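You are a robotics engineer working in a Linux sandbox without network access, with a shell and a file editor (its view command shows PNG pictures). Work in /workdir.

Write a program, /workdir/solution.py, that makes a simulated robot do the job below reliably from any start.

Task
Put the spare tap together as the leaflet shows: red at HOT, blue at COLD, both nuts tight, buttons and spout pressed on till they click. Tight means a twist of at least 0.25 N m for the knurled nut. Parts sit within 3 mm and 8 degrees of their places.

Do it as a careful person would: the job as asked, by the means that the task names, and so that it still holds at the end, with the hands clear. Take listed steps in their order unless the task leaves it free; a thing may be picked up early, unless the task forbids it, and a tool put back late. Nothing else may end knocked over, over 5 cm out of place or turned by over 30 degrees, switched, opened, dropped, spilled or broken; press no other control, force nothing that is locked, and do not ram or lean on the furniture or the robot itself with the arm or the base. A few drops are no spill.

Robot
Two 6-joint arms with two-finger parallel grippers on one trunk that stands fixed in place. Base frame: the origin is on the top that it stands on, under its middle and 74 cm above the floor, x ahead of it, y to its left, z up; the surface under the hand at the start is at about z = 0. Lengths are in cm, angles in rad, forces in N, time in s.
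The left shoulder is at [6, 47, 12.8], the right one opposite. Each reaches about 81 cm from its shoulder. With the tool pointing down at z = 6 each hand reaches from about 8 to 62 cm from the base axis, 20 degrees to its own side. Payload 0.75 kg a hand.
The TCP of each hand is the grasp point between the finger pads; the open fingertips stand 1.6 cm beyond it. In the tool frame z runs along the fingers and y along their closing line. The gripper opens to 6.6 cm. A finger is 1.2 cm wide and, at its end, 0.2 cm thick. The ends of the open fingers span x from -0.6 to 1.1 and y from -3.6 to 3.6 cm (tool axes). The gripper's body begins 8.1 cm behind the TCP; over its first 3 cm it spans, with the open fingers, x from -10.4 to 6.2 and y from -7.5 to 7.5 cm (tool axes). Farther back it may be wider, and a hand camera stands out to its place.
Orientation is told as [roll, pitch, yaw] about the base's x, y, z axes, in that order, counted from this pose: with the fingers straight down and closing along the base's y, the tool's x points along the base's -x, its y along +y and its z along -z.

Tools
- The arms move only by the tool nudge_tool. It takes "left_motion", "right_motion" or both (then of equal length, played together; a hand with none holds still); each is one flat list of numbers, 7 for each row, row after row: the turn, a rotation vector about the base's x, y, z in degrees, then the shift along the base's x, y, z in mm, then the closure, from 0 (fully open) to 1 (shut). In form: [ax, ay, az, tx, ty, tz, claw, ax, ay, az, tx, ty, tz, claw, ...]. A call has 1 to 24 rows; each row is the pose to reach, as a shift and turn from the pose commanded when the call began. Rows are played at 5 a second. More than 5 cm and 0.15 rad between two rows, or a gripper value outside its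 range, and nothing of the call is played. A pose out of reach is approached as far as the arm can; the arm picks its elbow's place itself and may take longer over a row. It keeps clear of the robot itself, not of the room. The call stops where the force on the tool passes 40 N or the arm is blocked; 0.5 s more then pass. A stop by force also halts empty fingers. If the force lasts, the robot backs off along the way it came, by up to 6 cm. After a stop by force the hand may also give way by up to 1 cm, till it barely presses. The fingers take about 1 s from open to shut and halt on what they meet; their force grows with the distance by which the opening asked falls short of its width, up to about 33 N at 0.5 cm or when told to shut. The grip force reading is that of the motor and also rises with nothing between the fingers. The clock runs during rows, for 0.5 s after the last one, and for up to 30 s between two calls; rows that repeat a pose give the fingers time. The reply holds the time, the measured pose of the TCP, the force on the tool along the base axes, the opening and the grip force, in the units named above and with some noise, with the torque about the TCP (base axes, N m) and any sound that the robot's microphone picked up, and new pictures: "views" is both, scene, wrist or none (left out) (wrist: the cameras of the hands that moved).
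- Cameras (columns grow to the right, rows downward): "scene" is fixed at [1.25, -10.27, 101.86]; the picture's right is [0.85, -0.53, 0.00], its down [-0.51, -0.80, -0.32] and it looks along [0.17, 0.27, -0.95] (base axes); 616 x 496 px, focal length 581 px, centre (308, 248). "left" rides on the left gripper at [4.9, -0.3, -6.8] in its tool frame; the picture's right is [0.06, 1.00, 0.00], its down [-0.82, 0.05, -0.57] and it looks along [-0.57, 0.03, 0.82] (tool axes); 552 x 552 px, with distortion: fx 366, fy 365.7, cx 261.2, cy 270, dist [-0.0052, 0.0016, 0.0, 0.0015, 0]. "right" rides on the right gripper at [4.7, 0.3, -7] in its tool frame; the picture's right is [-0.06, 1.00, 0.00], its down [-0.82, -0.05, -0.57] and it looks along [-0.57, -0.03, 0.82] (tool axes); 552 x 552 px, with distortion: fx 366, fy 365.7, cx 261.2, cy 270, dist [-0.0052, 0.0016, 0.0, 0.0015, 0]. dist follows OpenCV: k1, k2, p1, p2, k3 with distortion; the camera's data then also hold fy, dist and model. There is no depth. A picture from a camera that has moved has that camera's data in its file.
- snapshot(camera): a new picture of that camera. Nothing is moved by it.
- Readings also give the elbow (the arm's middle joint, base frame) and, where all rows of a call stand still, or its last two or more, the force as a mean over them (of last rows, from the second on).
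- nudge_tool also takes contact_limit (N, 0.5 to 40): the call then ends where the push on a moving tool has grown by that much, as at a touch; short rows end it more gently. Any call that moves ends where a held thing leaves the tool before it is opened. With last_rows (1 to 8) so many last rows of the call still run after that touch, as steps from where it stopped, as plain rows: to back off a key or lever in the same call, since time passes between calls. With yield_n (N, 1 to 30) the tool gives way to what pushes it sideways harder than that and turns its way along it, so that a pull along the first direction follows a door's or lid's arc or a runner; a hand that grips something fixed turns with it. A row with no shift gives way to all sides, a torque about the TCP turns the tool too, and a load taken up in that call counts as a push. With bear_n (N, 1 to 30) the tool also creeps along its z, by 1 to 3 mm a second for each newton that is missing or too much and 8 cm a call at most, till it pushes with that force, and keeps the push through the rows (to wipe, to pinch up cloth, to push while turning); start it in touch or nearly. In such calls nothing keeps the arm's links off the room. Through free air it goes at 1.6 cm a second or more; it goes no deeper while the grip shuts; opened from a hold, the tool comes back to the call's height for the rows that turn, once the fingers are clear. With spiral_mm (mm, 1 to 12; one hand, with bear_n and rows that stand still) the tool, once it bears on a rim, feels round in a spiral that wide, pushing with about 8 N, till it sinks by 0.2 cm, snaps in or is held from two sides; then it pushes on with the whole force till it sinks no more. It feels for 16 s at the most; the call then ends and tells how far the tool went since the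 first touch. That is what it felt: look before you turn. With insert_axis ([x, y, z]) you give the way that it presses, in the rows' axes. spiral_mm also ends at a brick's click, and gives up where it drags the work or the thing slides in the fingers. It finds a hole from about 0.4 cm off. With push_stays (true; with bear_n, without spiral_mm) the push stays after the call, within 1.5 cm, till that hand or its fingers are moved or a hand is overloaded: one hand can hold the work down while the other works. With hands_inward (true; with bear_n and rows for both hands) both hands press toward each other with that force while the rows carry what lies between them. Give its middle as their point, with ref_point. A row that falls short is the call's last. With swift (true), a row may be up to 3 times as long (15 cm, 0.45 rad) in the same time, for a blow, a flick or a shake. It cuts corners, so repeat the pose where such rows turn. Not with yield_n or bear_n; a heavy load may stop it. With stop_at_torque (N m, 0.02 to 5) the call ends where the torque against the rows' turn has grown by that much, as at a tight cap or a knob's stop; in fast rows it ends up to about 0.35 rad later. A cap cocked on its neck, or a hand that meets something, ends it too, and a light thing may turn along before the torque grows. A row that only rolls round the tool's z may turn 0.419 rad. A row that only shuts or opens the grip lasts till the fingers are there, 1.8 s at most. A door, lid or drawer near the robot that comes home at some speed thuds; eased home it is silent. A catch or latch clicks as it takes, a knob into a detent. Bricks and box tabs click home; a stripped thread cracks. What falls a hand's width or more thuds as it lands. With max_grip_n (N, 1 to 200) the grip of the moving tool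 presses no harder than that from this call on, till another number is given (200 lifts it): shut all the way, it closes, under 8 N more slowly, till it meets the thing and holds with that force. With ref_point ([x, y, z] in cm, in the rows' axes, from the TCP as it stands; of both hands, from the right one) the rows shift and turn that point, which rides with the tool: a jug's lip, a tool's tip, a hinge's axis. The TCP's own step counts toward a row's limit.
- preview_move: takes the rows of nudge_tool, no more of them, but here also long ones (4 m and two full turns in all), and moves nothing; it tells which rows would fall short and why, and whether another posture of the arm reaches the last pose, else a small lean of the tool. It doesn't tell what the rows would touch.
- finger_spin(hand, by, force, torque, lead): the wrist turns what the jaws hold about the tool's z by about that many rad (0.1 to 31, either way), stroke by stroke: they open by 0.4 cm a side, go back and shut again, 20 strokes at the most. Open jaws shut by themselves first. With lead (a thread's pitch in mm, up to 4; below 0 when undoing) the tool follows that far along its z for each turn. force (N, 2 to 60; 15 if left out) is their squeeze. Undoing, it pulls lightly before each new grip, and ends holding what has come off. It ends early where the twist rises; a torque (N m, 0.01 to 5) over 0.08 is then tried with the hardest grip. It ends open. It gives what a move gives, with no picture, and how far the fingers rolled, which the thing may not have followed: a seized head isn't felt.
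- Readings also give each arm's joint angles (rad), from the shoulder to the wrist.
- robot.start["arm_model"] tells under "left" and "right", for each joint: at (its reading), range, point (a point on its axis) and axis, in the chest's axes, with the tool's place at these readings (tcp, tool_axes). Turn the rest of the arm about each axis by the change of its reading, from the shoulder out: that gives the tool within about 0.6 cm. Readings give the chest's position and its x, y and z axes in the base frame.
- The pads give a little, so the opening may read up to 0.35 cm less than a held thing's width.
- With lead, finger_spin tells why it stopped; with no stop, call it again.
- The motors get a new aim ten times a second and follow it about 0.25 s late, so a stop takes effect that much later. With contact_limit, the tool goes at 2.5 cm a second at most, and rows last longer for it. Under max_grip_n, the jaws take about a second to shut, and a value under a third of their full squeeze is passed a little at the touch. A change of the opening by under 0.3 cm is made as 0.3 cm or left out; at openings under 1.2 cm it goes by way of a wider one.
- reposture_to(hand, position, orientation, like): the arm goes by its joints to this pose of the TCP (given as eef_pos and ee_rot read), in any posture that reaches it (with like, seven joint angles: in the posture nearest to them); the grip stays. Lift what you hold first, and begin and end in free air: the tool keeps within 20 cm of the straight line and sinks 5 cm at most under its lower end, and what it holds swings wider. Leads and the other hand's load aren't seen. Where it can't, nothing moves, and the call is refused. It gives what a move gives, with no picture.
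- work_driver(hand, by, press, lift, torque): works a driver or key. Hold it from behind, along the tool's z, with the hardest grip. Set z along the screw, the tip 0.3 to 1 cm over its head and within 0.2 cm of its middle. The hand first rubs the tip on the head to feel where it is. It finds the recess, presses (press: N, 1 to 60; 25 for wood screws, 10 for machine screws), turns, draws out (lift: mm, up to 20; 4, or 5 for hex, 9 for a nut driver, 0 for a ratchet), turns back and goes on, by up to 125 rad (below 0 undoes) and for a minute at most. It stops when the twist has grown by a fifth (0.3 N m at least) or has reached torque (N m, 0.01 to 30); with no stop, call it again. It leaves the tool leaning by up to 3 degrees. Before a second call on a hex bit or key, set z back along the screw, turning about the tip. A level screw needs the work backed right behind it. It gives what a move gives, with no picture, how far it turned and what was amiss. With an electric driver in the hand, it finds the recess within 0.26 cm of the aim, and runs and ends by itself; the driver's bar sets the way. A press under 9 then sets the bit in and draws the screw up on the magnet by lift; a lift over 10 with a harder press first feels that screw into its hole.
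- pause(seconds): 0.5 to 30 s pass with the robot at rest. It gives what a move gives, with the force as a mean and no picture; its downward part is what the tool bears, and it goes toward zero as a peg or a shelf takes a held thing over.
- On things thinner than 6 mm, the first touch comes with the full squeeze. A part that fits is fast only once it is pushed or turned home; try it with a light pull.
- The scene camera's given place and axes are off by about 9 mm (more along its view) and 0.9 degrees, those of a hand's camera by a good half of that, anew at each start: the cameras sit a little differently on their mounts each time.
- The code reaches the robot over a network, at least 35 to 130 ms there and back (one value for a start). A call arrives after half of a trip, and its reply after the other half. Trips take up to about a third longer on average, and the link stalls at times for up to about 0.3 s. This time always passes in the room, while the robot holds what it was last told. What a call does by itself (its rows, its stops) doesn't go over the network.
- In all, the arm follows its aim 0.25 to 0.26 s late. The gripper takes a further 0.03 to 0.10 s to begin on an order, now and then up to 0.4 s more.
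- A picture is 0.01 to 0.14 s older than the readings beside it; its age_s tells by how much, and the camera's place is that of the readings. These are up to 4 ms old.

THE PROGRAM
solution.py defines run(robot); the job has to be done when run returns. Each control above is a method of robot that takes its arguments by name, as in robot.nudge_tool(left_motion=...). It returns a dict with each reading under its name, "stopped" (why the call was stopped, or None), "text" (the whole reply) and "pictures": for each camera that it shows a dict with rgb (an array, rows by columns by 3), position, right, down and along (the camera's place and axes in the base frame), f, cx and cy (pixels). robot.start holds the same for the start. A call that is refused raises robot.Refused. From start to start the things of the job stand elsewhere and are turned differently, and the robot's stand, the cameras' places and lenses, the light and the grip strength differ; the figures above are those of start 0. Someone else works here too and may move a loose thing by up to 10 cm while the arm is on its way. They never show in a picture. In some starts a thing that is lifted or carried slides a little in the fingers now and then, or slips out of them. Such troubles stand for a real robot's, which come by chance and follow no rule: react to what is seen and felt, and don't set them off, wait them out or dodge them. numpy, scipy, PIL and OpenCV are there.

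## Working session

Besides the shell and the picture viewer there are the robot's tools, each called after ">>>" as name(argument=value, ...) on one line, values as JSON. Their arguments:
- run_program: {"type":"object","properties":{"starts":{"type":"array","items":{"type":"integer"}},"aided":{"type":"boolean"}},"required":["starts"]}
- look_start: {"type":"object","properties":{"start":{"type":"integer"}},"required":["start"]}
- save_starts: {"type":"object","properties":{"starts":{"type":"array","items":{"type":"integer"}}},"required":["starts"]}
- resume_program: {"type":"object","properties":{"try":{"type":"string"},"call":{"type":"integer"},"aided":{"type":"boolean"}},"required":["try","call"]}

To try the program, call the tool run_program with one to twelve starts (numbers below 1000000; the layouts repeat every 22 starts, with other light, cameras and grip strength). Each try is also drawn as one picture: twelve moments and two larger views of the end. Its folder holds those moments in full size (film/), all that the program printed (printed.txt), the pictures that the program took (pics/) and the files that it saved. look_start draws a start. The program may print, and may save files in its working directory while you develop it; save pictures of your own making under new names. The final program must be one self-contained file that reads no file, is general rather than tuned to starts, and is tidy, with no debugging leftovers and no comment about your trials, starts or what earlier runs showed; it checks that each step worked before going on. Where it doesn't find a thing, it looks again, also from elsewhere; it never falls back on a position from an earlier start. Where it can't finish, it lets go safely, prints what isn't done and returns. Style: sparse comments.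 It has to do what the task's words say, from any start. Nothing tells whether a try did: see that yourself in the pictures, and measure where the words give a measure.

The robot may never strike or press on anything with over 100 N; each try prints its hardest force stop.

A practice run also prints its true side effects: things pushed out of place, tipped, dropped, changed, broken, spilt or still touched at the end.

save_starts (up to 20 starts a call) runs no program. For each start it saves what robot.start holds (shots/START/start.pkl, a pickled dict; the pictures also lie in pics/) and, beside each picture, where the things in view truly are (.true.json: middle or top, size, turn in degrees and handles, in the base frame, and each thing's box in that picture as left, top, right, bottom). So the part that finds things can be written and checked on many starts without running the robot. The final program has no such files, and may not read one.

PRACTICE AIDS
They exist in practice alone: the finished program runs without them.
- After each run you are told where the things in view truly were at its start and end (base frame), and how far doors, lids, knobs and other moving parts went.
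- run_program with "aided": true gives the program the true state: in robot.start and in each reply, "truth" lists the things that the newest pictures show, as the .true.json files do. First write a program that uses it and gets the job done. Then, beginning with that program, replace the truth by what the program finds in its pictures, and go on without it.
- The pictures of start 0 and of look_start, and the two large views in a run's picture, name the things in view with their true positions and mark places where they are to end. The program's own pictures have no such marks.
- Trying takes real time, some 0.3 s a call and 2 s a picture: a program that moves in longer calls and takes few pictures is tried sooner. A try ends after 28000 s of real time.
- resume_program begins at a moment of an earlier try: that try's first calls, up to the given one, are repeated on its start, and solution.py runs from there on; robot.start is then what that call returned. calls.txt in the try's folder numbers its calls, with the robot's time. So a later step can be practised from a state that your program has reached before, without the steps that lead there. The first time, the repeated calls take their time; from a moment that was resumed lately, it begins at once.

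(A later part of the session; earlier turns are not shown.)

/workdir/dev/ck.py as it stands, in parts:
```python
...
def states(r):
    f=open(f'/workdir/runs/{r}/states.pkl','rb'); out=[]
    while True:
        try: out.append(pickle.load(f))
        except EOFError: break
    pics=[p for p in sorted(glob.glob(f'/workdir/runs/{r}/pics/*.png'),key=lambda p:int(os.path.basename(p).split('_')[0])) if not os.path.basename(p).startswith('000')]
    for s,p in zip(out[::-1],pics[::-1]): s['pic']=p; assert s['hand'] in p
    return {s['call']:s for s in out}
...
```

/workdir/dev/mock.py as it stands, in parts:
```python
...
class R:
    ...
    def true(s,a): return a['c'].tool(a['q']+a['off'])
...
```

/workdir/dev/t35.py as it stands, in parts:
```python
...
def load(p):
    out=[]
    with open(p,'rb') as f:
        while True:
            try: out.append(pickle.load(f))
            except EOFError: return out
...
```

```bash
cd /workdir; cat dev/src/f_world.py
```

```text
# ------------------------------------------------------------------- world

ON_TOP = ([0.4, 0.4, 0.02], [0.3, 0.3, 8])
TABLE_TOP = Model().box((-4, -58, 0), (70, 60, 0.1), TABLE).done()
ROBOT = Model()
ROBOT.loft([circle(5.5, 0, 12), circle(5.5, 12, 12), circle(4.5, 70, 12)], DARK)
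for _y in (-47, 47):
    ROBOT.loft([circle(10.8, 0, 12), circle(10.8, 1.6, 12)], DARK, (6, _y, 0))
    ROBOT.loft([circle(7.5, 0, 12), circle(7.5, 17, 12)], DARK, (6, _y, 0))
ROBOT.done()
DECK_TRIM = Model().box((-4.6, -14.5, 0), (-4.5, 14.5, DECK_TOP), WHITE)  # its labels and its brass
DECK_TRIM.pieces += [piece for piece in DECK.model.pieces if piece[2] == BRASS]
SIDES = [turn(EX, 90), turn(EX, -90)]
TIPPED = turn(EY, -35.4)  # the spout does not stand upright; it tips on to its mouth


class Thing:
    """A thing that has been seen. Its pose counts from its parent: the table (None), the deck or an arm."""

    def __init__(self, kalman, kind, T, cov):
        self.kalman, self.kind, self.model = kalman, kind, kind.model
        self.local, self.parent, self.fixed = T, None, False
        self.fresh, self.askew = True, False  # found since the survey and not examined; not upright on the table
        self.nearest, self.seen_in = np.inf, None
        self.credit = self.quality = self.visible = self.bare = 0.0
        kalman.add(self, cov)

    def pose(self):
        return self.local if self.parent is None else self.parent.pose() @ self.local

    def jacobian(self):
        J = self.kalman.rows(self, np.eye(6))
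        return J if self.parent is None else J + adjoint(inv(self.local)) @ self.parent.jacobian()

    def amend(self, step):
        self.local = self.local @ twist(step)

    def attach(self, parent, T, cov):
        self.parent, self.local = parent, T if parent is None else inv(parent.pose()) @ T
        self.kalman.loosen(self.slot, cov, 0.0)

    def middle(self):
        return apply(self.pose(), self.model.centre)

    def play(self):
        """How it may have moved unseen."""
        if self.kind is DECK or self.fixed:
            return spread(0.001, 0.01)
        if self.parent is None and self.kind is not SPOUT and not self.askew:
            return spread(*ON_TOP, self.pose())
        return spread(0.25, 4)


def rests(kind):
    """The ways in which a kind of thing may be found on the table."""
    if kind is SPOUT:
        upright = kind.resting(np.eye(4))
        return [kind.resting(R) for R in (*SIDES, turn(EY, -16), TIPPED)] + [shifted(upright, 1.4 * EZ)]
    return [kind.resting(np.eye(4))]


def credit(found, visible, away):
    """How far a fit can be trusted to tell what a thing is."""
    return found.quality * min(visible / 0.9, 1) * min(25 / away, 1) ** 0.5


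def blobs(mask):
    """The connected patches of a mask, the largest first."""
    count, labels, stats, _ = cv2.connectedComponentsWithStats(cv2.morphologyEx(mask, cv2.MORPH_CLOSE, np.ones((5, 5))))
    return (labels == k for k in sorted(range(1, count), key=lambda k: -stats[k, 4]) if stats[k, 4] >= 45)


class Patch:
    """A patch of a picture that may show a fallen part."""

    def __init__(self, view, C, others, free, blob):
        self.view, self.C, self.others, self.free, self.blob = view, C, others, free, blob
        self.centre = np.argwhere(blob).mean(0)[::-1]
        ray = view.rays(self.centre)
        away = min(cast(others, ray[None])[0][0], C[2, 3] / max(-C[2, :3] @ ray, 0.1)) - 1
        self.spot, self.scale = apply(C, ray * away), view.f / away

    def could_be(self, kind):
        return self.view.looks[kind.colour][self.blob].sum() / self.scale ** 2 > (1.8 if kind.colour == BRASS else 0.3)

    @cached_property
    def evidence(self):
        near = cv2.dilate(self.blob.astype(np.uint8), np.ones((9, 9)), iterations=3) > 0
        return Evidence(self.view, self.free & near, max(int(self.scale / 5 + 0.5), 1))

    def match(self, kind, T, slide):
        """How many square cm of it a part at T accounts for, sliding so far, and the pixel at which its middle then lies."""
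        T = inv(self.C) @ T
        gain, offset = self.evidence.match(kind.model, T, kind.colour, slide * self.scale)
        return gain / self.scale ** 2, self.view.project(apply(T, kind.model.centre)) + offset


def crossing(patches, pixels):
    """Where the rays through these pixels of the patches' pictures meet."""
    A, b = 0.003 * np.eye(3), 0.003 * patches[-1].spot
    for patch, pixel in zip(patches, pixels):
        ray = patch.C[:3, :3] @ patch.view.rays(pixel)
        across = np.eye(3) - np.outer(ray, ray)
        A, b = A + across, b + across @ patch.C[:3, 3]
    return np.linalg.solve(A, b)


def likely_poses(kind, patches):
    """For each of several tilts, the pose whose silhouettes best cover these patches."""
    middle, model = crossing(patches, [patch.centre for patch in patches]), kind.model
    for lean in (0, 25, 50, 90, 130, 155, 180):
        yaw_step, roll_step = (30, 30) if lean % 180 else (360, 15)
        poses = [pose(middle) @ turn(EZ, yaw) @ turn(EY, lean) @ turn(EZ, roll) @ pose(-model.centre)
                 for yaw in range(0, 360, yaw_step) for roll in range(0, kind.symmetry or 1, roll_step)]
        T, matches = max(((T, [patch.match(kind, T, 0.4 * model.radius) for patch in patches]) for T in poses),
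                         key=lambda option: sum(gain for gain, _ in option[1]))
        yield shifted(T, crossing(patches, [pixel for _, pixel in matches]) - middle)


def fit_patches(kind, T, patches):
    """Refine a pose from several pictures at once. Returns its merit, the quality of the fits and the pose."""
    for loose, reaches in ((1.0, (16, 10)), (0.6, (10, 5)), (0.25, (5, 3))):
        cov = adjoint(pose(kind.model.centre)) @ spread(0.4 * loose, 10 * loose) @ adjoint(pose(kind.model.centre)).T
        fits = [fit(p.view, kind.model, inv(p.C) @ T, cov, p.others, reaches, detail=30) for p in patches]
        infos = [np.linalg.solve(np.eye(6) + found.info @ spread(0.1, 1), found.info) for found in fits]
        pull = sum(info @ untwist(inv(T) @ p.C @ found.T) for info, p, found in zip(infos, patches, fits))
        T = T @ twist(np.linalg.solve(sum(infos) + np.linalg.inv(4 * cov), pull))
    gain = np.mean([patch.match(kind, T, 0.2)[0] for patch in patches])
    quality = np.mean([found.quality for found in fits])
    note("    pose", kind.name, apply(T, kind.model.centre), "tilt %.0f gain %.1f q %.2f" % (tilt(T), gain, quality), np.array([f.quality for f in fits]), level=2)  #D
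    return gain * quality, quality, T


def best_fit(kind, starts, patches):
    return max((fit_patches(kind, T, patches) for T in starts), key=lambda option: option[0])


class World:
    """What the hand cameras have seen so far."""

    def __init__(self, kalman):
        self.kalman, self.things, self.doubts = kalman, [], []
        self.fallen, self.patches = [], []
        self.cells = np.array([(x, y, 1.0) for x in np.arange(-1, 67, 3) for y in np.arange(-54, 57, 3)])
        self.cells = self.cells[ROBOT.clearance(self.cells) > 0]
        self.unseen = np.ones(len(self.cells), bool)

    def find(self, kind):
        return [t for t in self.things if t.kind is kind]

    def add(self, kind, T, cov):
        self.things.append(Thing(self.kalman, kind, T, cov))
        return self.things[-1]

    def remove(self, thing):
        note("remove", thing.kind.name, thing.middle())  #D
        self.things.remove(thing)
        self.kalman.remove(thing)

    def lose(self, thing):
        self.doubts.append(thing.middle())
        self.remove(thing)

    def bodies(self, arm, but=()):
        base = inv(arm.camera())
        return [(t.model, base @ t.pose()) for t in self.things if t not in but]

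    def expect(self, thing, arm):
        """Pose of a thing in a hand's camera, its derivative by the filter's state, and its covariance."""
        O = thing.pose()
        J = thing.jacobian() - adjoint(inv(O) @ arm.pose()) @ arm.jacobian()
        return inv(arm.camera()) @ O, J, J @ self.kalman.P @ J.T + spread(0.002, 0.01)

    def absorb(self, thing, arm, found):
        T, J, cov = self.expect(thing, arm)
        ray = inv(T)[:3, 3] - thing.model.centre
        size = min(thing.model.radius, 3 if thing.kind is LEAFLET else 15)
        floor = spread(0.01 + 0.0006 * norm(ray) + 0.1 * (thing.kind is LEAFLET), 1.3 / size)
        floor[:3, :3] += np.outer(ray, ray) * (0.002 + 0.015 / size) ** 2
        blur = np.linalg.inv(np.eye(6) + found.info @ floor)
        info, moved = blur @ found.info, untwist(inv(T) @ found.T)
        surprise = moved @ np.linalg.solve(np.eye(6) + info @ cov, info @ moved)
        if surprise > 30 and thing.kind is DECK:
            self.kalman.loosen(arm.slot[17:], arm.DRIFT * min(surprise / 10, 25))
        elif surprise > 30 and thing.fixed:
            return
        elif surprise > 30:
            self.kalman.loosen(thing.slot, thing.play())
        self.kalman.correct(J, info, info @ moved + blur @ found.pull)
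        note("  saw", thing.kind.name, "q %.2f n %.0f chi %.0f" % (found.quality, found.amount, surprise), "d %.0f" % norm(ray), moved * [10, 10, 10, 57, 57, 57], level=1 if surprise > 30 else 2)  #D

    def track(self, view, arm, thing):
        """Look for a known thing where it should be. False if the picture speaks against it."""
        T, _, cov = self.expect(thing, arm)
        away, others = norm(apply(T, thing.model.centre)), self.bodies(arm, [thing])
        visible, bare = view.agreement(thing.model, T, others)
        thing.visible, thing.bare, thing.quality = visible, bare, 0.0
        if visible < 0.12 or away > 55 + 2 * thing.model.radius:
            return True
        cov = 2 * cov + 0.25 * thing.play()
        doubt = view.f * np.sqrt(np.trace(cov[:3, :3]) + np.trace(cov[3:, 3:]) * thing.model.radius ** 2 / 4) / away
        found = fit(view, thing.model, T, cov, others, [r for r in (25, 12) if r < 4 * doubt] + [5, 3],
                    detail=16 * (thing.parent is not None or thing.askew))
        thing.quality = found.quality
        if found.quality > 0.45 and found.amount > 6 and (visible > 0.4 or thing.parent or not thing.kind.loose):
            self.absorb(thing, arm, found)
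            thing.seen_in, thing.credit = view, max(thing.credit, credit(found, visible, away))
            return True
        note("  no fit", thing.kind.name, "vis %.2f bare %.2f q %.2f n %.0f d %.0f" % (visible, bare, found.quality, found.amount, away), level=1 if visible > 0.5 else 2)  #D
        if thing.parent is None and thing.kind in ON_TABLE and visible > 0.5 and bare > 0.6 and doubt < 15:
            self.lose(thing)
        return visible < 0.5

    def slid(self, view, arm, evidence, kind, poses, slide):
        """The best of these poses after sliding each over the table to where the picture has it."""
        C = arm.camera()
        (gain, offset), T = max(((evidence.match(kind.model, inv(C) @ T, kind.colour, slide), T) for T in poses),
                                key=lambda m: m[0][0])
        at = apply(T, kind.model.centre * [1, 1, kind is not LEAFLET])
        ray = C[:3, :3] @ view.rays(view.project(apply(inv(C), at)) + offset)
        return gain, shifted(T, C[:3, 3] + ray * (at[2] - C[2, 3]) / min(ray[2], -0.1) - at)

    def refined(self, view, arm, evidence, kind, T, step):
        for step, slide in ((step / 2, 0.04), (step / 4, 0.02)):
            here = pose(apply(T, kind.model.centre))
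            poses = [here @ turn(EZ, a) @ inv(here) @ T for a in ((-step, 0, step) if kind.symmetry else (0,))]
            gain, T = self.slid(view, arm, evidence, kind, poses, slide * view.f)
        return gain, T

    def unexplained(self, view, arm, but=()):
        free = (view.blocked < 0.01) & (view.mask(TABLE_TOP, inv(arm.camera())) > 0)
        for model, T in self.bodies(arm, but):
            free &= view.mask(model, T, 2 + int(0.15 * view.f / max(norm(apply(T, model.centre)), 10))) == 0
        return free

    def discover_fixture(self, view, arm, kind, xs, ys):
        evidence = Evidence(view, self.unexplained(view, arm), 4)
        poses = [standing(x, y, yaw) for x in xs for y in ys for yaw in range(-30, 31, 10)]
        T = self.refined(view, arm, evidence, kind, self.slid(view, arm, evidence, kind, poses, 50)[1], 10)[1]
        thing = self.add(kind, T, spread([3, 3, 0.02], [0.03, 0.03, 5]))
        T, _, cov = self.expect(thing, arm)
        found = fit(view, kind.model, T, cov, self.bodies(arm, [thing]), (25, 18, 12, 5, 3))
        vague = np.sqrt(np.linalg.inv(found.info + np.linalg.inv(spread([3, 3, 0.02], [0.1, 0.1, 5]))).diagonal()[:2].max())
        note("fixture", kind.name, thing.local[:2, 3], heading(thing.local), "q %.2f n %.0f vague %.2f" % (found.quality, found.amount, vague))  #D
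        if found.quality > (0.6 if kind is DECK else 0.3) and found.amount > 25 and vague < 0.2:
            self.absorb(thing, arm, found)
        else:
            self.remove(thing)

    def identify(self, view, arm, free, blob, unsure):
        """The kind and pose that best account for a patch of the picture, and how far that can be trusted."""
        C, (rows, columns), others = arm.camera(), np.nonzero(blob), self.bodies(arm, unsure)
        ray = C[:3, :3] @ view.rays(np.array([columns.mean(), rows.mean()]))
        away = (C[2, 3] - 1.5) / max(-ray[2], 0.1)
        scale, spot = view.f / away, C[:3, 3] + ray * away
        area = {m: view.looks[m][blob].sum() / scale ** 2 for m in (BRASS, RED, BLUE, WOOD)}
        if away > 55 or sum(area.values()) < 0.8:
            return None
        evidence = Evidence(view, free & (cv2.dilate(blob.astype(np.uint8), np.ones((9, 9)), iterations=3) > 0),
                            max(int(scale / 5 + 0.5), 1))
        slide, options = 0.5 * max(np.ptp(rows), np.ptp(columns)) + scale, []
        for kind in ON_TABLE:
            least = {BRASS: 22 if kind is SPOUT else 4, WOOD: 15}.get(kind.colour, 0.25)
            if area[kind.colour] > least:
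                step = 15 if kind.symmetry != 180 or kind.colour == WOOD else 30
                for rest in rests(kind):
                    level = apply(rest, kind.model.centre)[2]
                    at = (spot + ray * (level - 1.5) / ray[2]) * [1, 1, 0]
                    poses = [pose(at) @ turn(EZ, yaw) @ rest for yaw in range(0, kind.symmetry or 1, step)]
                    options.append((*self.slid(view, arm, evidence, kind, poses, slide), kind, step))
        options.sort(key=lambda o: -o[0])
        guesses = [(kind, self.refined(view, arm, evidence, kind, T, step)[1], 1.0)
                   for gain, T, kind, step in options[:4] if gain > 0.55 * options[0][0]]
        guesses += [(t.kind, t.pose(), 1.1) for t in unsure if blob[view.mask(t.model, inv(C) @ t.pose()) > 0].any()]
        most, best = 0, None
        for kind, T, favour in guesses:
            cov = spread([0.5, 0.5, 0.6], 8) if kind is SPOUT else spread([0.5, 0.5, 0.15], [0.7, 0.7, 10], T)
            found = fit(view, kind.model, inv(C) @ T, cov, others, (12, 8, 5, 3) if scale > 14 else (8, 5, 3))
            merit = evidence.match(kind.model, found.T, kind.colour, 0)[0] * (0.3 + found.quality) * favour
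            visible, bare = view.agreement(kind.model, found.T, others)
            note("    try", kind.name, "merit %.1f q %.2f vis %.2f bare %.2f tilt %.0f" % (merit / scale ** 2, found.quality, visible, bare, tilt(T)), level=2)  #D
            if found.quality > 0.45 and visible > 0.6 and bare < 0.25 and merit > most:
                most, best = merit, (kind, T, found, credit(found, visible, away))
        if best is None and sum(area.values()) > 1.5 and TABLE_TOP.clearance(spot[None] * [1, 1, 0])[0] < 0.5:
            self.doubts.append(spot)
        return best

    def admit(self, view, arm, kind, T, found, trust):
        """Enter what a picture shows, in place of what was thought to be there unless that was seen better."""
        O = arm.camera() @ found.T
        middle, body = apply(O, kind.model.centre), apply(O, kind.model.probes)
        rivals = [t for t in self.things if t.parent is None and t.kind in ON_TABLE
                  and (t.model.clearance(apply(inv(t.pose()), body), 0.1) < 0).mean() > (0.02 if t.kind is kind else 0.2)]
        same = [t for t in rivals if t.kind is kind and t.seen_in is view and norm(t.middle() - middle) < 0.5
                and min(angle(V, O) for V in kind.variants(t.pose(), 10)) < 17]
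        if not same and any(t.credit > trust and (t.kind is not kind or t.seen_in is view) for t in rivals):
            return None
        for rival in rivals:
            if rival not in same[:1]:
                self.remove(rival)
        if not same:
            same = [self.add(kind, T, spread(1.0, 10) if kind is SPOUT else spread([1, 1, 0.02], [0.3, 0.3, 15], T))]
            self.absorb(same[0], arm, found)
            note("new", kind.name, same[0].middle(), "yaw %.0f tilt %.0f q %.2f trust %.2f" % (heading(same[0].pose()), tilt(same[0].pose()), found.quality, trust))  #D
        thing = same[0]
        thing.seen_in, thing.nearest, thing.credit = view, norm(apply(found.T, kind.model.centre)), max(thing.credit, trust)
        return thing

    def discover(self, view, arm, unsure):
        """Account for whatever else lies on the table in this picture."""
        free = self.unexplained(view, arm, unsure)
        stuff = sum(view.looks[m] for m in (BRASS, RED, BLUE, WOOD)) > 0.5
        todo = cv2.morphologyEx((stuff & free).astype(np.uint8), cv2.MORPH_OPEN, np.ones((3, 3)))
        for _ in range(14):
            blob = next(blobs(todo), None)
            if blob is None:
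                break
            best = self.identify(view, arm, free, blob, unsure)
            thing = best and self.admit(view, arm, *best)
            if thing is None:
                todo[blob] = 0
                continue
            unsure = [t for t in unsure if t is not thing and t in self.things]
            covered = view.mask(thing.model, best[2].T, 3) > 0
            todo[covered if todo[covered & blob].sum() > 20 else covered | blob] = 0
            free &= ~covered

    def strays(self, view, arm):
        """The patches that no well-known thing accounts for, also on top of the deck and the stands."""
        C, deck = arm.camera(), self.find(DECK)[0]
        fresh = [t for t in self.things if t.fresh and t.kind.loose and t.parent is None]
        free = self.unexplained(view, arm, [*fresh, deck, *self.find(SPOUT_STAND), *self.find(CARTRIDGE_STAND)])
        free &= view.mask(DECK_TRIM, inv(C) @ deck.pose(), 5) == 0
        stuff = free & (sum(view.looks[m] for m in (BRASS, RED, BLUE)) > 0.5)
        stuff = cv2.morphologyEx(stuff.astype(np.uint8), cv2.MORPH_OPEN, np.ones((3, 3)))
        return [Patch(view, C, self.bodies(arm, fresh), free, blob) for blob in itertools.islice(blobs(stuff), 8)]

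    def recognise(self, kind, patches):
        """Work out how a part of this kind lies from patches that show it from several sides, and enter it."""
        middle = crossing(patches, [patch.centre for patch in patches])
        rivals = [t for t in self.things if t.fresh and t.parent is None and t.kind.loose
                  and norm(t.middle() - middle) < kind.model.radius + 1]
        starts = [*likely_poses(kind, patches)] + [t.pose() for t in rivals if t.kind is kind]
        T, centre = best_fit(kind, starts, patches)[2], pose(kind.model.centre)
        starts = [T @ centre @ turn(EX, flip) @ turn(EZ, roll) @ inv(centre)
                  for flip in (0, 180) for roll in range(0, kind.symmetry or 1, 45)]
        merit, quality, T = best_fit(kind, starts, patches)
        note("examined", kind.name, apply(T, kind.model.centre), "yaw %.0f tilt %.0f merit %.1f q %.2f" % (heading(T), tilt(T), merit, quality), len(patches), [t.kind.name for t in rivals])  #D
        if quality < 0.5 or any(fit_patches(t.kind, t.pose(), patches)[0] > merit for t in rivals if t.kind is not kind):
            return
        for rival in rivals:
            self.remove(rival)
        rest = kind.settled(T)
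        thing = self.add(kind, T, spread(0.25, 4)) if rest is None else self.add(kind, rest, spread(*ON_TOP, rest))
        thing.askew = rest is None or tilt(rest) > 1 or kind is SPOUT
        thing.fresh, thing.nearest, thing.credit = False, 0.0, 1.0
        note("  ->", rest is not None, thing.askew, thing.middle(), "%.0f" % tilt(thing.pose()))  #D

    def in_sight(self, view, C):
        """Which cells of the table a camera there would show well."""
        P = apply(inv(C), self.cells)
        clear = (P[:, 2] > 5) & (norm(P, axis=1) < 50) & view.inside(view.project(P))
        for d in (EX, -EX, EY, -EY):
            uv = view.project(P + 2.5 * d)
            clear &= view.inside(uv) & (view.sample(view.blocked, uv) < 0.01)
        large = [(t.model, inv(C) @ t.pose()) for t in self.things if t.kind in (DECK, LEAFLET, SPOUT)]
        clear[clear] = cast(large, unit(P[clear]))[0] > norm(P[clear], axis=1)
        return clear

    def look(self, arm, discover=True):
        view, eye = arm.picture(), arm.camera()[:3, 3]
        note(arm.hand, "LOOK", arm.pose()[:3, 3], level=2)  #D
        unsure = []
        for thing in sorted(self.things, key=lambda t: (t.kind is not DECK, norm(t.middle() - eye))):
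            agrees = self.track(view, arm, thing)
            if thing in self.things and thing.parent is None and thing.kind in ON_TABLE and not thing.askew:
                closer = thing.visible > 0.85 and norm(thing.middle() - eye) < 0.75 * thing.nearest
                if not agrees or closer and thing.kind.loose:
                    unsure.append(thing)
        if discover:
            self.discover(view, arm, unsure)
            self.unseen &= ~self.in_sight(view, arm.camera())
        self.patches = self.strays(view, arm) if self.fallen else []
        show(self, view, arm)  #D
        return view

    def obstacles(self, but=()):
        things = [t for t in self.things if t not in but and not isinstance(t.parent, Arm)]
        return [(t.model, inv(t.pose()), t.middle()) for t in things] + [(ROBOT, np.eye(4), ROBOT.centre)]


def clearance(points, obstacles, limit=3.0):
    lo, hi, least = points.min(0), points.max(0), limit
    for model, into, middle in obstacles:
        if norm(np.clip(middle, lo, hi) - middle) < model.radius + least:
            least = min(least, model.clearance(apply(into, points), max(least, 0.1)).min())
    return least
```

```bash
cd /workdir; sed -n 1,151p dev/src/b_models.py
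```

```text
DECK_TOP, SEAT_SPACING = 4.0, 10.0
SPOUT_WEIGHT, SPOUT_BALANCE = 4.5, (-1.6, 0, 6.0)
FULL_GAP = 6.6
PINCH = np.array([0.35, 0.0, 1.25])  # where the fingertips meet a part, in the tool frame


def deck_model():
    m = Model(0.35).loft([rect(4.5, 14.5, 2.3, 0.15), rect(4.5, 14.5, 3.9, 0.15), rect(4.4, 14.4, DECK_TOP, 0.1)], WHITE)
    for side in (-1, 0, 1):
        at = (0, side * SEAT_SPACING, DECK_TOP)
        m.loft([rect(2.2, 2.2, 0, 0.24), rect(2.2, 2.2, 0.42, 0.24), rect(2.12, 2.12, 0.5, 0.16)], BRASS, at)
        if side:
            m.loft([circle(1.55, 0.5), circle(1.55, 2.13), circle(1.44, 2.24)], BRASS, at)
            m.box((-4.5, 13.5 * side - 1, 0), (4.5, 13.5 * side + 1, 2.3), WOOD, fitted=False)
            m.box((-1.1, 15.6 * side - 1.1, 0), (1.1, 15.6 * side + 1.1, 0.3), WHITE, fitted=False)
        else:
            m.loft([rect(0.87, 0.87, 0.5), rect(0.87, 0.87, 3.48), rect(0.67, 0.67, 3.68)], BRASS, at)
    return m


def leaflet_model():
    side = [(-9.6, 0.1), (-9.3, 0.1), (4.8, 26.3), (4.5, 26.3)]
    m = Model(0.8).loft([[(y, -x, z) for y, z in side] for x in (-21.1, 21.1)], WHITE)
    return m.box((-9.3, -21.1, 0), (9.6, 21.1, 0.3), WHITE, fitted=False)


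def spout_stand_model():
    m = Model(0.3).box((-4, -6.25, 0), (4, 6.25, 1.4), WOOD)
    for y in (-2.75, 2.75):  # the peg is at one of these two places
        m.box((-0.8, y - 0.8, 1.4), (0.8, y + 0.8, 3.3), WOOD, fitted=False)
    return m


def cartridge_model(colour):
    m = Model(0.15).loft([circle(1.04, 0), circle(1.04, 1.7)], colour, creases=(1,))
    m.box((-1.44, -0.24, 1.1), (1.44, 0.24, 1.72), BRASS)
    m.loft([circle(0.65, 1.7, 16), circle(0.65, 3.07, 16)], BRASS)
    m.box((-0.38, -0.38, 3.07), (0.38, 0.38, 5.3), BRASS)
    return m.loft([circle(0.31, 5.3, 12), circle(0.31, 6.08, 12), circle(0.21, 6.25, 12)], BRASS, creases=(2,))


def slab_model(half, height, bevel, inset, taper=()):
    rings = [rect(half - by, half - by, z, 0.25) for by, z in taper or [(0, 0)]]
    rings += [rect(half, half, height - bevel, 0.25), rect(half - inset, half - inset, height, 0.22)]
    return Model(0.15).loft(rings, BRASS, creases=range(len(rings)))


def disc_model(colour, *profile):
    return Model(0.15).loft([circle(radius, z) for radius, z in profile], colour, creases=(len(profile) - 1,))


def button_model(colour):
    return disc_model(colour, (0.99, 0), (0.99, 0.91), (0.87, 1.17)).hole(circle(0.36, 0, 16), -1)


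def spout_model():
    m = Model(0.25).loft([rect(2.02, 2.02, 0, 0.2), rect(2.02, 2.02, 8.4, 0.2)], BRASS, creases=(0,))
    cap = [(2.04, 8.25, 0.2), (2.19, 8.4, 0.25), (2.19, 9.53, 0.25), (1.87, 9.97, 0.1)]
    m.loft([rect(half, half, z, r) for half, z, r in cap], BRASS, creases=(2, 3))
    outer = [(-1.9, 8.26), (-3.7, 9.61), (-5.6, 10.41), (-7.6, 10.63), (-9.5, 10.21), (-11.0, 9.26), (-12.15, 7.91)]
    inner = [(-1.9, 5.6), (-3.8, 7.76), (-5.6, 8.8), (-7.4, 9.17), (-9.0, 8.9), (-10.3, 8.14), (-11.11, 7.21)]
    w = 1.48
    m.loft([[(a, w, b), (a, -w, b), (c, -w, d), (c, w, d)] for (a, b), (c, d) in zip(outer, inner)], BRASS, convex=False)
    return m.loft([circle(0.65, 6.6, 8), circle(0.65, 7.7, 8)], DARK, (-10.7, 0, 0), fitted=False)


def finger_model(gap, root=-5.6):
    m = Model(0.15)
    for side in (1, -1):
        rings = []
        for z in (root, 1.6):
            t = (1.6 - z) / 4.1
            x0, x1, y0, y1 = -0.13 - 1.485 * t, 0.87 + 0.81 * t, gap / 2 + 0.415 * t, gap / 2 + 0.16 + 1.82 * t
            rings.append([(x1, side * y1, z), (x0, side * y1, z), (x0, side * y0, z), (x1, side * y0, z)])
        m.loft(rings, DARK)
    m.done()
    m.n1[m.points[:, 2] < -2.2] = 0  # only the tapered ends are fitted
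    return m


def block(lo, hi, cell=1.6):
    """Points that fill a box."""
    axes = [np.linspace(a, b, 2 + int((b - a) / cell)) for a, b in zip(lo, hi)]
    return np.stack(np.meshgrid(*axes), -1).reshape(-1, 3)


PALM = np.vstack([block((-3, -7.5, -11.1), (3, 7.5, -8.1), 2.2), block((-11.2, -2.4, -13.5), (-6, 2.4, -8.1), 2.8),
                  block((3, -1, -8.5), (6.2, 1, -6.0), 2.6), block((-3.5, -3.5, -22), (3.5, 3.5, -14), 4.1)])


def hand_points(gap):
    tips = block((0, 0, -1), (1, 1, 1), 0.6)
    points = []
    for z in (1.6, 1.0, 0.2, -1.0, -2.5, -4.0, -6.0):
        t = (1.6 - max(z, -4.0)) / 4.1
        x = -0.13 - 1.485 * t + tips[:, 0] * (1 + 2.3 * t + (z < -3))
        y = np.sign(tips[:, 2] + 0.01) * (gap / 2 + 0.415 * t + np.round(tips[:, 1]) * (0.16 + 1.4 * t))
        points.append(np.unique(np.c_[x, y, np.full(len(x), z)], axis=0))
    return np.vstack(points + [PALM])


OPEN_HAND = hand_points(FULL_GAP)


class Kind:
    """A sort of thing: its shape, how many there are, and the turn about z that leaves it looking the same."""

    def __init__(self, name, model, colour, count=1, symmetry=0, loose=True):
        self.name, self.model, self.colour = name, model.done(), colour
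        self.count, self.symmetry, self.loose = count, symmetry, loose
        self.size = norm(model.corners[:, :2], axis=1).max()

    def resting(self, R):
        """The pose with that orientation in which it stands on the table, its middle over the origin."""
        middle = R[:3, :3] @ self.model.centre
        return shifted(R, -np.r_[middle[:2], apply(R, self.model.corners)[:, 2].min()])

    def settled(self, T):
        """The pose in which it rests on the table close to T; None where T is propped on something."""
        faces, down, middle = ConvexHull(self.model.corners).equations, -T[2, :3], apply(T, self.model.centre)
        for face in faces[np.argsort(-faces @ np.r_[self.model.centre, 1]), :3]:
            if face @ down > np.cos(rad(12)):
                rest = shifted(self.resting(pose(R=T[:3, :3] @ rot(np.cross(face, down)))), middle * [1, 1, 0])
                return rest if norm(apply(rest, self.model.centre) - middle) < 0.5 else None
        return None

    def variants(self, T, step=30):
        """The poses in which it looks the same."""
        return [T @ turn(EZ, yaw) for yaw in range(0, 360, self.symmetry or step)]


DECK = Kind("deck", deck_model(), WHITE, symmetry=180, loose=False)
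LEAFLET = Kind("leaflet", leaflet_model(), WHITE, symmetry=360, loose=False)
SPOUT_STAND = Kind("spout stand", spout_stand_model(), WOOD, symmetry=180, loose=False)
CARTRIDGE_STAND = Kind("cartridge stand", Model(0.3).box((-5, -2.2, 0), (5, 2.2, 1.4), WOOD), WOOD, symmetry=180, loose=False)
RED_CARTRIDGE = Kind("red cartridge", cartridge_model(RED), RED, symmetry=180)
BLUE_CARTRIDGE = Kind("blue cartridge", cartridge_model(BLUE), BLUE, symmetry=180)
NUT = Kind("nut", disc_model(BRASS, (1.89, 0), (1.972, 0.1), (1.972, 1.41), (1.9, 1.62))
           .hole(circle(0.813, 1.62)).hole(circle(1.68, 0), -1), BRASS, 2)
COVER = Kind("cover", slab_model(2.6, 3.3, 0.4, 0.3).hole(circle(0.755, 3.3)).hole(rect(2.3, 2.3, 0), -1), BRASS, 2, 90)
HANDLE = Kind("handle", slab_model(2.2, 2.1, 0.2, 0.2, [(0.6, 0), (0, 0.68)])
              .hole(rect(0.445, 0.445, 2.1)).hole(rect(0.55, 0.55, 0), -1), BRASS, 2, 90)
RED_BUTTON = Kind("red button", button_model(RED), RED)
BLUE_BUTTON = Kind("blue button", button_model(BLUE), BLUE)
FLANGE = Kind("flange", slab_model(2.7, 1.3, 0.31, 0.3)
              .hole(rect(0.968, 0.968, 1.3)).hole(rect(2.3, 2.3, 0), -1), BRASS, 1, 90)
SPOUT = Kind("spout", spout_model(), BRASS, symmetry=360)
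CARTRIDGES, BUTTONS = (RED_CARTRIDGE, BLUE_CARTRIDGE), (RED_BUTTON, BLUE_BUTTON)
ON_TABLE = (*CARTRIDGES, NUT, COVER, HANDLE, *BUTTONS, FLANGE, SPOUT, SPOUT_STAND, CARTRIDGE_STAND)
```

```bash
cd /workdir; ls shots | tr '\n' ' '; cat > dev/st1.py <<'E'
import pickle,glob,json,sys,numpy as np,os
tr={}
for d in glob.glob('/workdir/shots/*'):
    k=int(os.path.basename(d))%22
    for f in glob.glob(d+'/pics/*.true.json'):
        j=json.load(open(f)); j=j if isinstance(j,list) else j.get('things',j)
        for t in j:
            if 'stand' in t['name']: tr[k,t['name']]=(np.array(t['centre'][:2]),t['yaw'])
print(len(tr))
for b in sys.argv[1:]:
  for d in sorted(glob.glob('/workdir/runs/%s*'%b)):
    k=int(d.split('start')[1])%22; f=open(d+'/states.pkl','rb')
    ck=sorted(int(os.path.basename(x)[:-4]) for x in glob.glob(d+'/ck/*'))
    H={'spout stand':[],'cartridge stand':[]}
    while True:
        try: s=pickle.load(f)
        except EOFError: break
        for name in H:
            ts=[t for t in s['things'] if t[0]==name]
            if (k,name) not in tr: continue
            e=[]
            for t in ts:
                O=s['camera']@t[1]; yaw=np.degrees(np.arctan2(O[1,0],O[0,0]))
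                e.append((np.hypot(*(O[:2,3]-tr[k,name][0])),(yaw-tr[k,name][1]+90+90)%180-90))
            H[name].append((s['call'],e))
    out=[]
    for name,h in H.items():
        h=[x for x in h if x[0]>=ck[0]-0]
        if not h: continue
        es=[e for c,x in h for e in x]
        if not es: out.append(name+' NONE'); continue
        off=np.median([e[1] for e in es])
        out.append('%s first %s max %.1f/%.0f yawoff %.0f miss %d dup %d'%(name[:4],' '.join('%.1f/%.0f'%e for e in h[0][1]),max(e[0] for e in es),max(abs((e[1]-off+90)%180-90) for e in es),off,sum(not x for c,x in h),sum(len(x)>1 for c,x in h)))
    print(d.split('/')[-1],' | '.join(out))
E
python dev/st1.py 034 036 039
```

```text
0 1 10 11 12 13 14 15 16 17 18 19 2 20 21 22 23 24 25 26 27 28 29 3 30 31 32 33 34 35 36 37 38 39 4 5 6 7 8 9 43
034_start108 spou first 0.8/90 max 0.8/0 yawoff 90 miss 0 dup 0 | cart first 0.8/-90 max 0.8/0 yawoff 90 miss 0 dup 0
034_start109 spou first 0.2/89 max 0.2/0 yawoff 89 miss 0 dup 0 | cart first 0.2/90 max 0.2/0 yawoff 90 miss 0 dup 0
034_start110 spou first 0.4/-90 max 0.4/0 yawoff -90 miss 0 dup 0 | cart first 0.2/-90 max 0.2/0 yawoff -90 miss 0 dup 0
034_start111 spou first 0.3/90 max 0.3/0 yawoff 90 miss 0 dup 0 | cart first 0.1/90 max 0.1/0 yawoff 90 miss 0 dup 0
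034_start112 spou first 0.3/-90 max 0.4/0 yawoff -90 miss 0 dup 0
034_start113 spou first 0.1/-90 max 0.8/1 yawoff -90 miss 0 dup 0 | cart first 0.2/-89 max 0.2/0 yawoff -89 miss 0 dup 0
034_start114 spou first 0.2/-90 max 0.2/0 yawoff -90 miss 0 dup 0 | cart first 0.3/-90 max 0.4/0 yawoff -90 miss 0 dup 0
034_start115 spou first 0.6/-90 max 0.6/0 yawoff -90 miss 0 dup 0 | cart first 0.3/-90 max 0.3/0 yawoff -90 miss 0 dup 0
034_start116 spou first 0.3/89 max 0.3/0 yawoff 89 miss 0 dup 0 | cart first 0.3/89 max 0.4/0 yawoff 89 miss 0 dup 0
034_start117 spou first 0.6/90 max 0.7/0 yawoff 90 miss 0 dup 0 | cart first 0.5/-90 max 0.6/0 yawoff -90 miss 0 dup 0
034_start118 spou first 0.5/89 max 0.5/0 yawoff 89 miss 0 dup 0 | cart first 0.3/90 max 0.3/0 yawoff 90 miss 0 dup 0
034_start119 spou first 0.4/-90 max 0.4/0 yawoff 90 miss 0 dup 0 | cart first 0.3/-90 max 0.3/0 yawoff 90 miss 0 dup 0
036_start120 spou first 0.3/90 max 0.3/0 yawoff 90 miss 0 dup 0 | cart first 0.2/-90 max 0.2/0 yawoff -90 miss 0 dup 0
036_start121 spou first 0.1/90 max 1.0/3 yawoff 90 miss 0 dup 0 | cart first 0.1/90 max 0.2/0 yawoff 90 miss 0 dup 0
036_start122 spou first 0.7/-90 max 0.8/0 yawoff -90 miss 0 dup 0 | cart first 0.5/-90 max 0.6/0 yawoff -90 miss 0 dup 0
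036_start123 spou first 0.4/90 max 0.5/0 yawoff 89 miss 0 dup 0 | cart first 0.4/89 max 0.4/0 yawoff 90 miss 0 dup 0
036_start124 spou first 0.1/90 max 0.1/0 yawoff 90 miss 0 dup 0 | cart first 0.1/90 max 0.2/0 yawoff 90 miss 0 dup 0
036_start125 spou first 0.8/-90 max 0.8/0 yawoff -90 miss 0 dup 0 | cart first 0.4/-90 45.2/-29 max 45.2/30 yawoff -59 miss 0 dup 79
036_start126 spou first 0.6/90 max 0.7/0 yawoff 89 miss 0 dup 0 | cart first 0.3/89 max 0.3/0 yawoff 89 miss 0 dup 0
036_start127 spou first 0.3/90 max 0.4/0 yawoff 90 miss 0 dup 0 | cart first 0.4/-90 max 0.4/0 yawoff 90 miss 0 dup 0
036_start128 spou first 0.1/-90 max 0.2/0 yawoff -90 miss 0 dup 0 | cart first 0.3/-90 max 0.3/0 yawoff -90 miss 0 dup 0
036_start129 spou first 0.2/-90 max 0.3/0 yawoff -90 miss 0 dup 0 | cart first 0.3/89 max 0.4/0 yawoff 90 miss 0 dup 0
036_start130 spou first 0.7/90 max 0.7/0 yawoff 90 miss 0 dup 0 | cart first 0.7/-90 max 0.8/0 yawoff 90 miss 0 dup 0
036_start131 spou first 0.2/89 max 0.3/0 yawoff 89 miss 0 dup 0 | cart first 0.2/90 max 0.3/0 yawoff 90 miss 0 dup 0
039_start440000 spou first 0.4/-89 max 0.4/0 yawoff -90 miss 0 dup 0 | cart first 0.2/-89 max 0.2/0 yawoff -90 miss 0 dup 0
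039_start440001 spou first 0.3/90 max 0.3/0 yawoff 90 miss 0 dup 0 | cart first 0.0/90 max 0.1/0 yawoff 90 miss 0 dup 0
039_start440002 spou first 0.4/-90 max 0.4/0 yawoff -90 miss 0 dup 0
039_start440003 spou first 0.1/-90 max 0.1/0 yawoff -90 miss 0 dup 0 | cart first 0.2/-90 max 0.3/0 yawoff -89 miss 0 dup 0
039_start440004 spou first 0.2/-90 max 0.3/0 yawoff -90 miss 0 dup 0 | cart first 0.2/-90 max 0.3/0 yawoff -90 miss 0 dup 0
039_start440005 spou first 0.5/-90 max 0.5/0 yawoff -90 miss 0 dup 0 | cart first 0.3/-90 max 0.3/0 yawoff -90 miss 0 dup 0
039_start440006 spou first 0.4/89 max 0.4/0 yawoff 89 miss 0 dup 0 | cart first 0.4/89 max 0.4/0 yawoff 89 miss 0 dup 0
039_start440007 spou first 0.7/-90 max 0.7/0 yawoff 90 miss 0 dup 0 | cart first 0.5/-90 max 0.5/0 yawoff -90 miss 0 dup 0
039_start440008 spou first 0.5/89 max 0.5/0 yawoff 90 miss 0 dup 0 | cart first 0.3/90 max 0.3/0 yawoff 90 miss 0 dup 0
039_start440009 spou first 0.4/-90 max 0.4/0 yawoff -90 miss 0 dup 0 | cart first 0.3/-90 max 0.3/0 yawoff -90 miss 0 dup 0
039_start440012 spou first 0.7/90 max 0.7/0 yawoff 90 miss 0 dup 0 | cart first 0.4/-90 max 0.5/0 yawoff -90 miss 0 dup 0
039_start440013 spou first 0.4/90 max 0.5/0 yawoff 89 miss 0 dup 0 | cart first 0.4/90 max 0.5/0 yawoff 90 miss 0 dup 0
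```

```bash
cd /workdir; ls; ls dev dev/src; wc -l dev/src/*.py solution.py dev/final_040.py
```

```text
dev
pics
runs
shots
solution.py
start0
dev:
CK
DROPS
N
an.py
ba.py
build.py
ck.py
cl.py
data1.py
deckobs.pkl
dl.py
dl.sh
ed.py
exp2.py
explib.py
final_029.py
final_037.py
final_040.py
fit_spout.py
fit_stands.py
hc.py
hc2.py
hcal.py
hooks.py
hq.pkl
hq.py
hq2.py
hq3.py
hq4.py
hset.pkl
hset.py
hv.py
hv2.py
jl.py
kin.py
layouts.json
lg.sh
lib.py
ls1.py
ls2.py
mk.sh
mock.py
models_dev.py
mont.py
raw.sh
score.py
self.pkl
sm.py
spout.pkl
src
src_017
src_019
src_020
src_021
src_022
src_027
src_034
st1.py
st2.py
st3.py
stat.py
t1.py
t10.py
t11.py
t12.py
t13.py
t14.py
t2.py
t20.py
t21.py
t22.py
t23.py
t24.py
t25.py
t26.py
t27.py
t28.py
t29.py
t3.py
t30.py
t31.py
t32.py
t33.py
t34.py
t35.py
t36.py
t37.py
t38.py
t39.py
t4.py
t5.py
t6.py
t7.py
t8.py
t9.py
up.pkl
x_chaos.py
x_drop.py
x_flip.py
x_low.py
x_nut.py
x_self.py
x_survey.py
zm.py

dev/src:
a_geom.py
b_models.py
c_view.py
d_kin.py
e_arm.py
f_world.py
g_motion.py
h_plan.py
i_job.py
   203 dev/src/a_geom.py
   151 dev/src/b_models.py
   287 dev/src/c_view.py
    58 dev/src/d_kin.py
   332 dev/src/e_arm.py
   399 dev/src/f_world.py
   225 dev/src/g_motion.py
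   223 dev/src/h_plan.py
   475 dev/src/i_job.py
  2424 solution.py
  2314 dev/final_040.py
  7091 total
```

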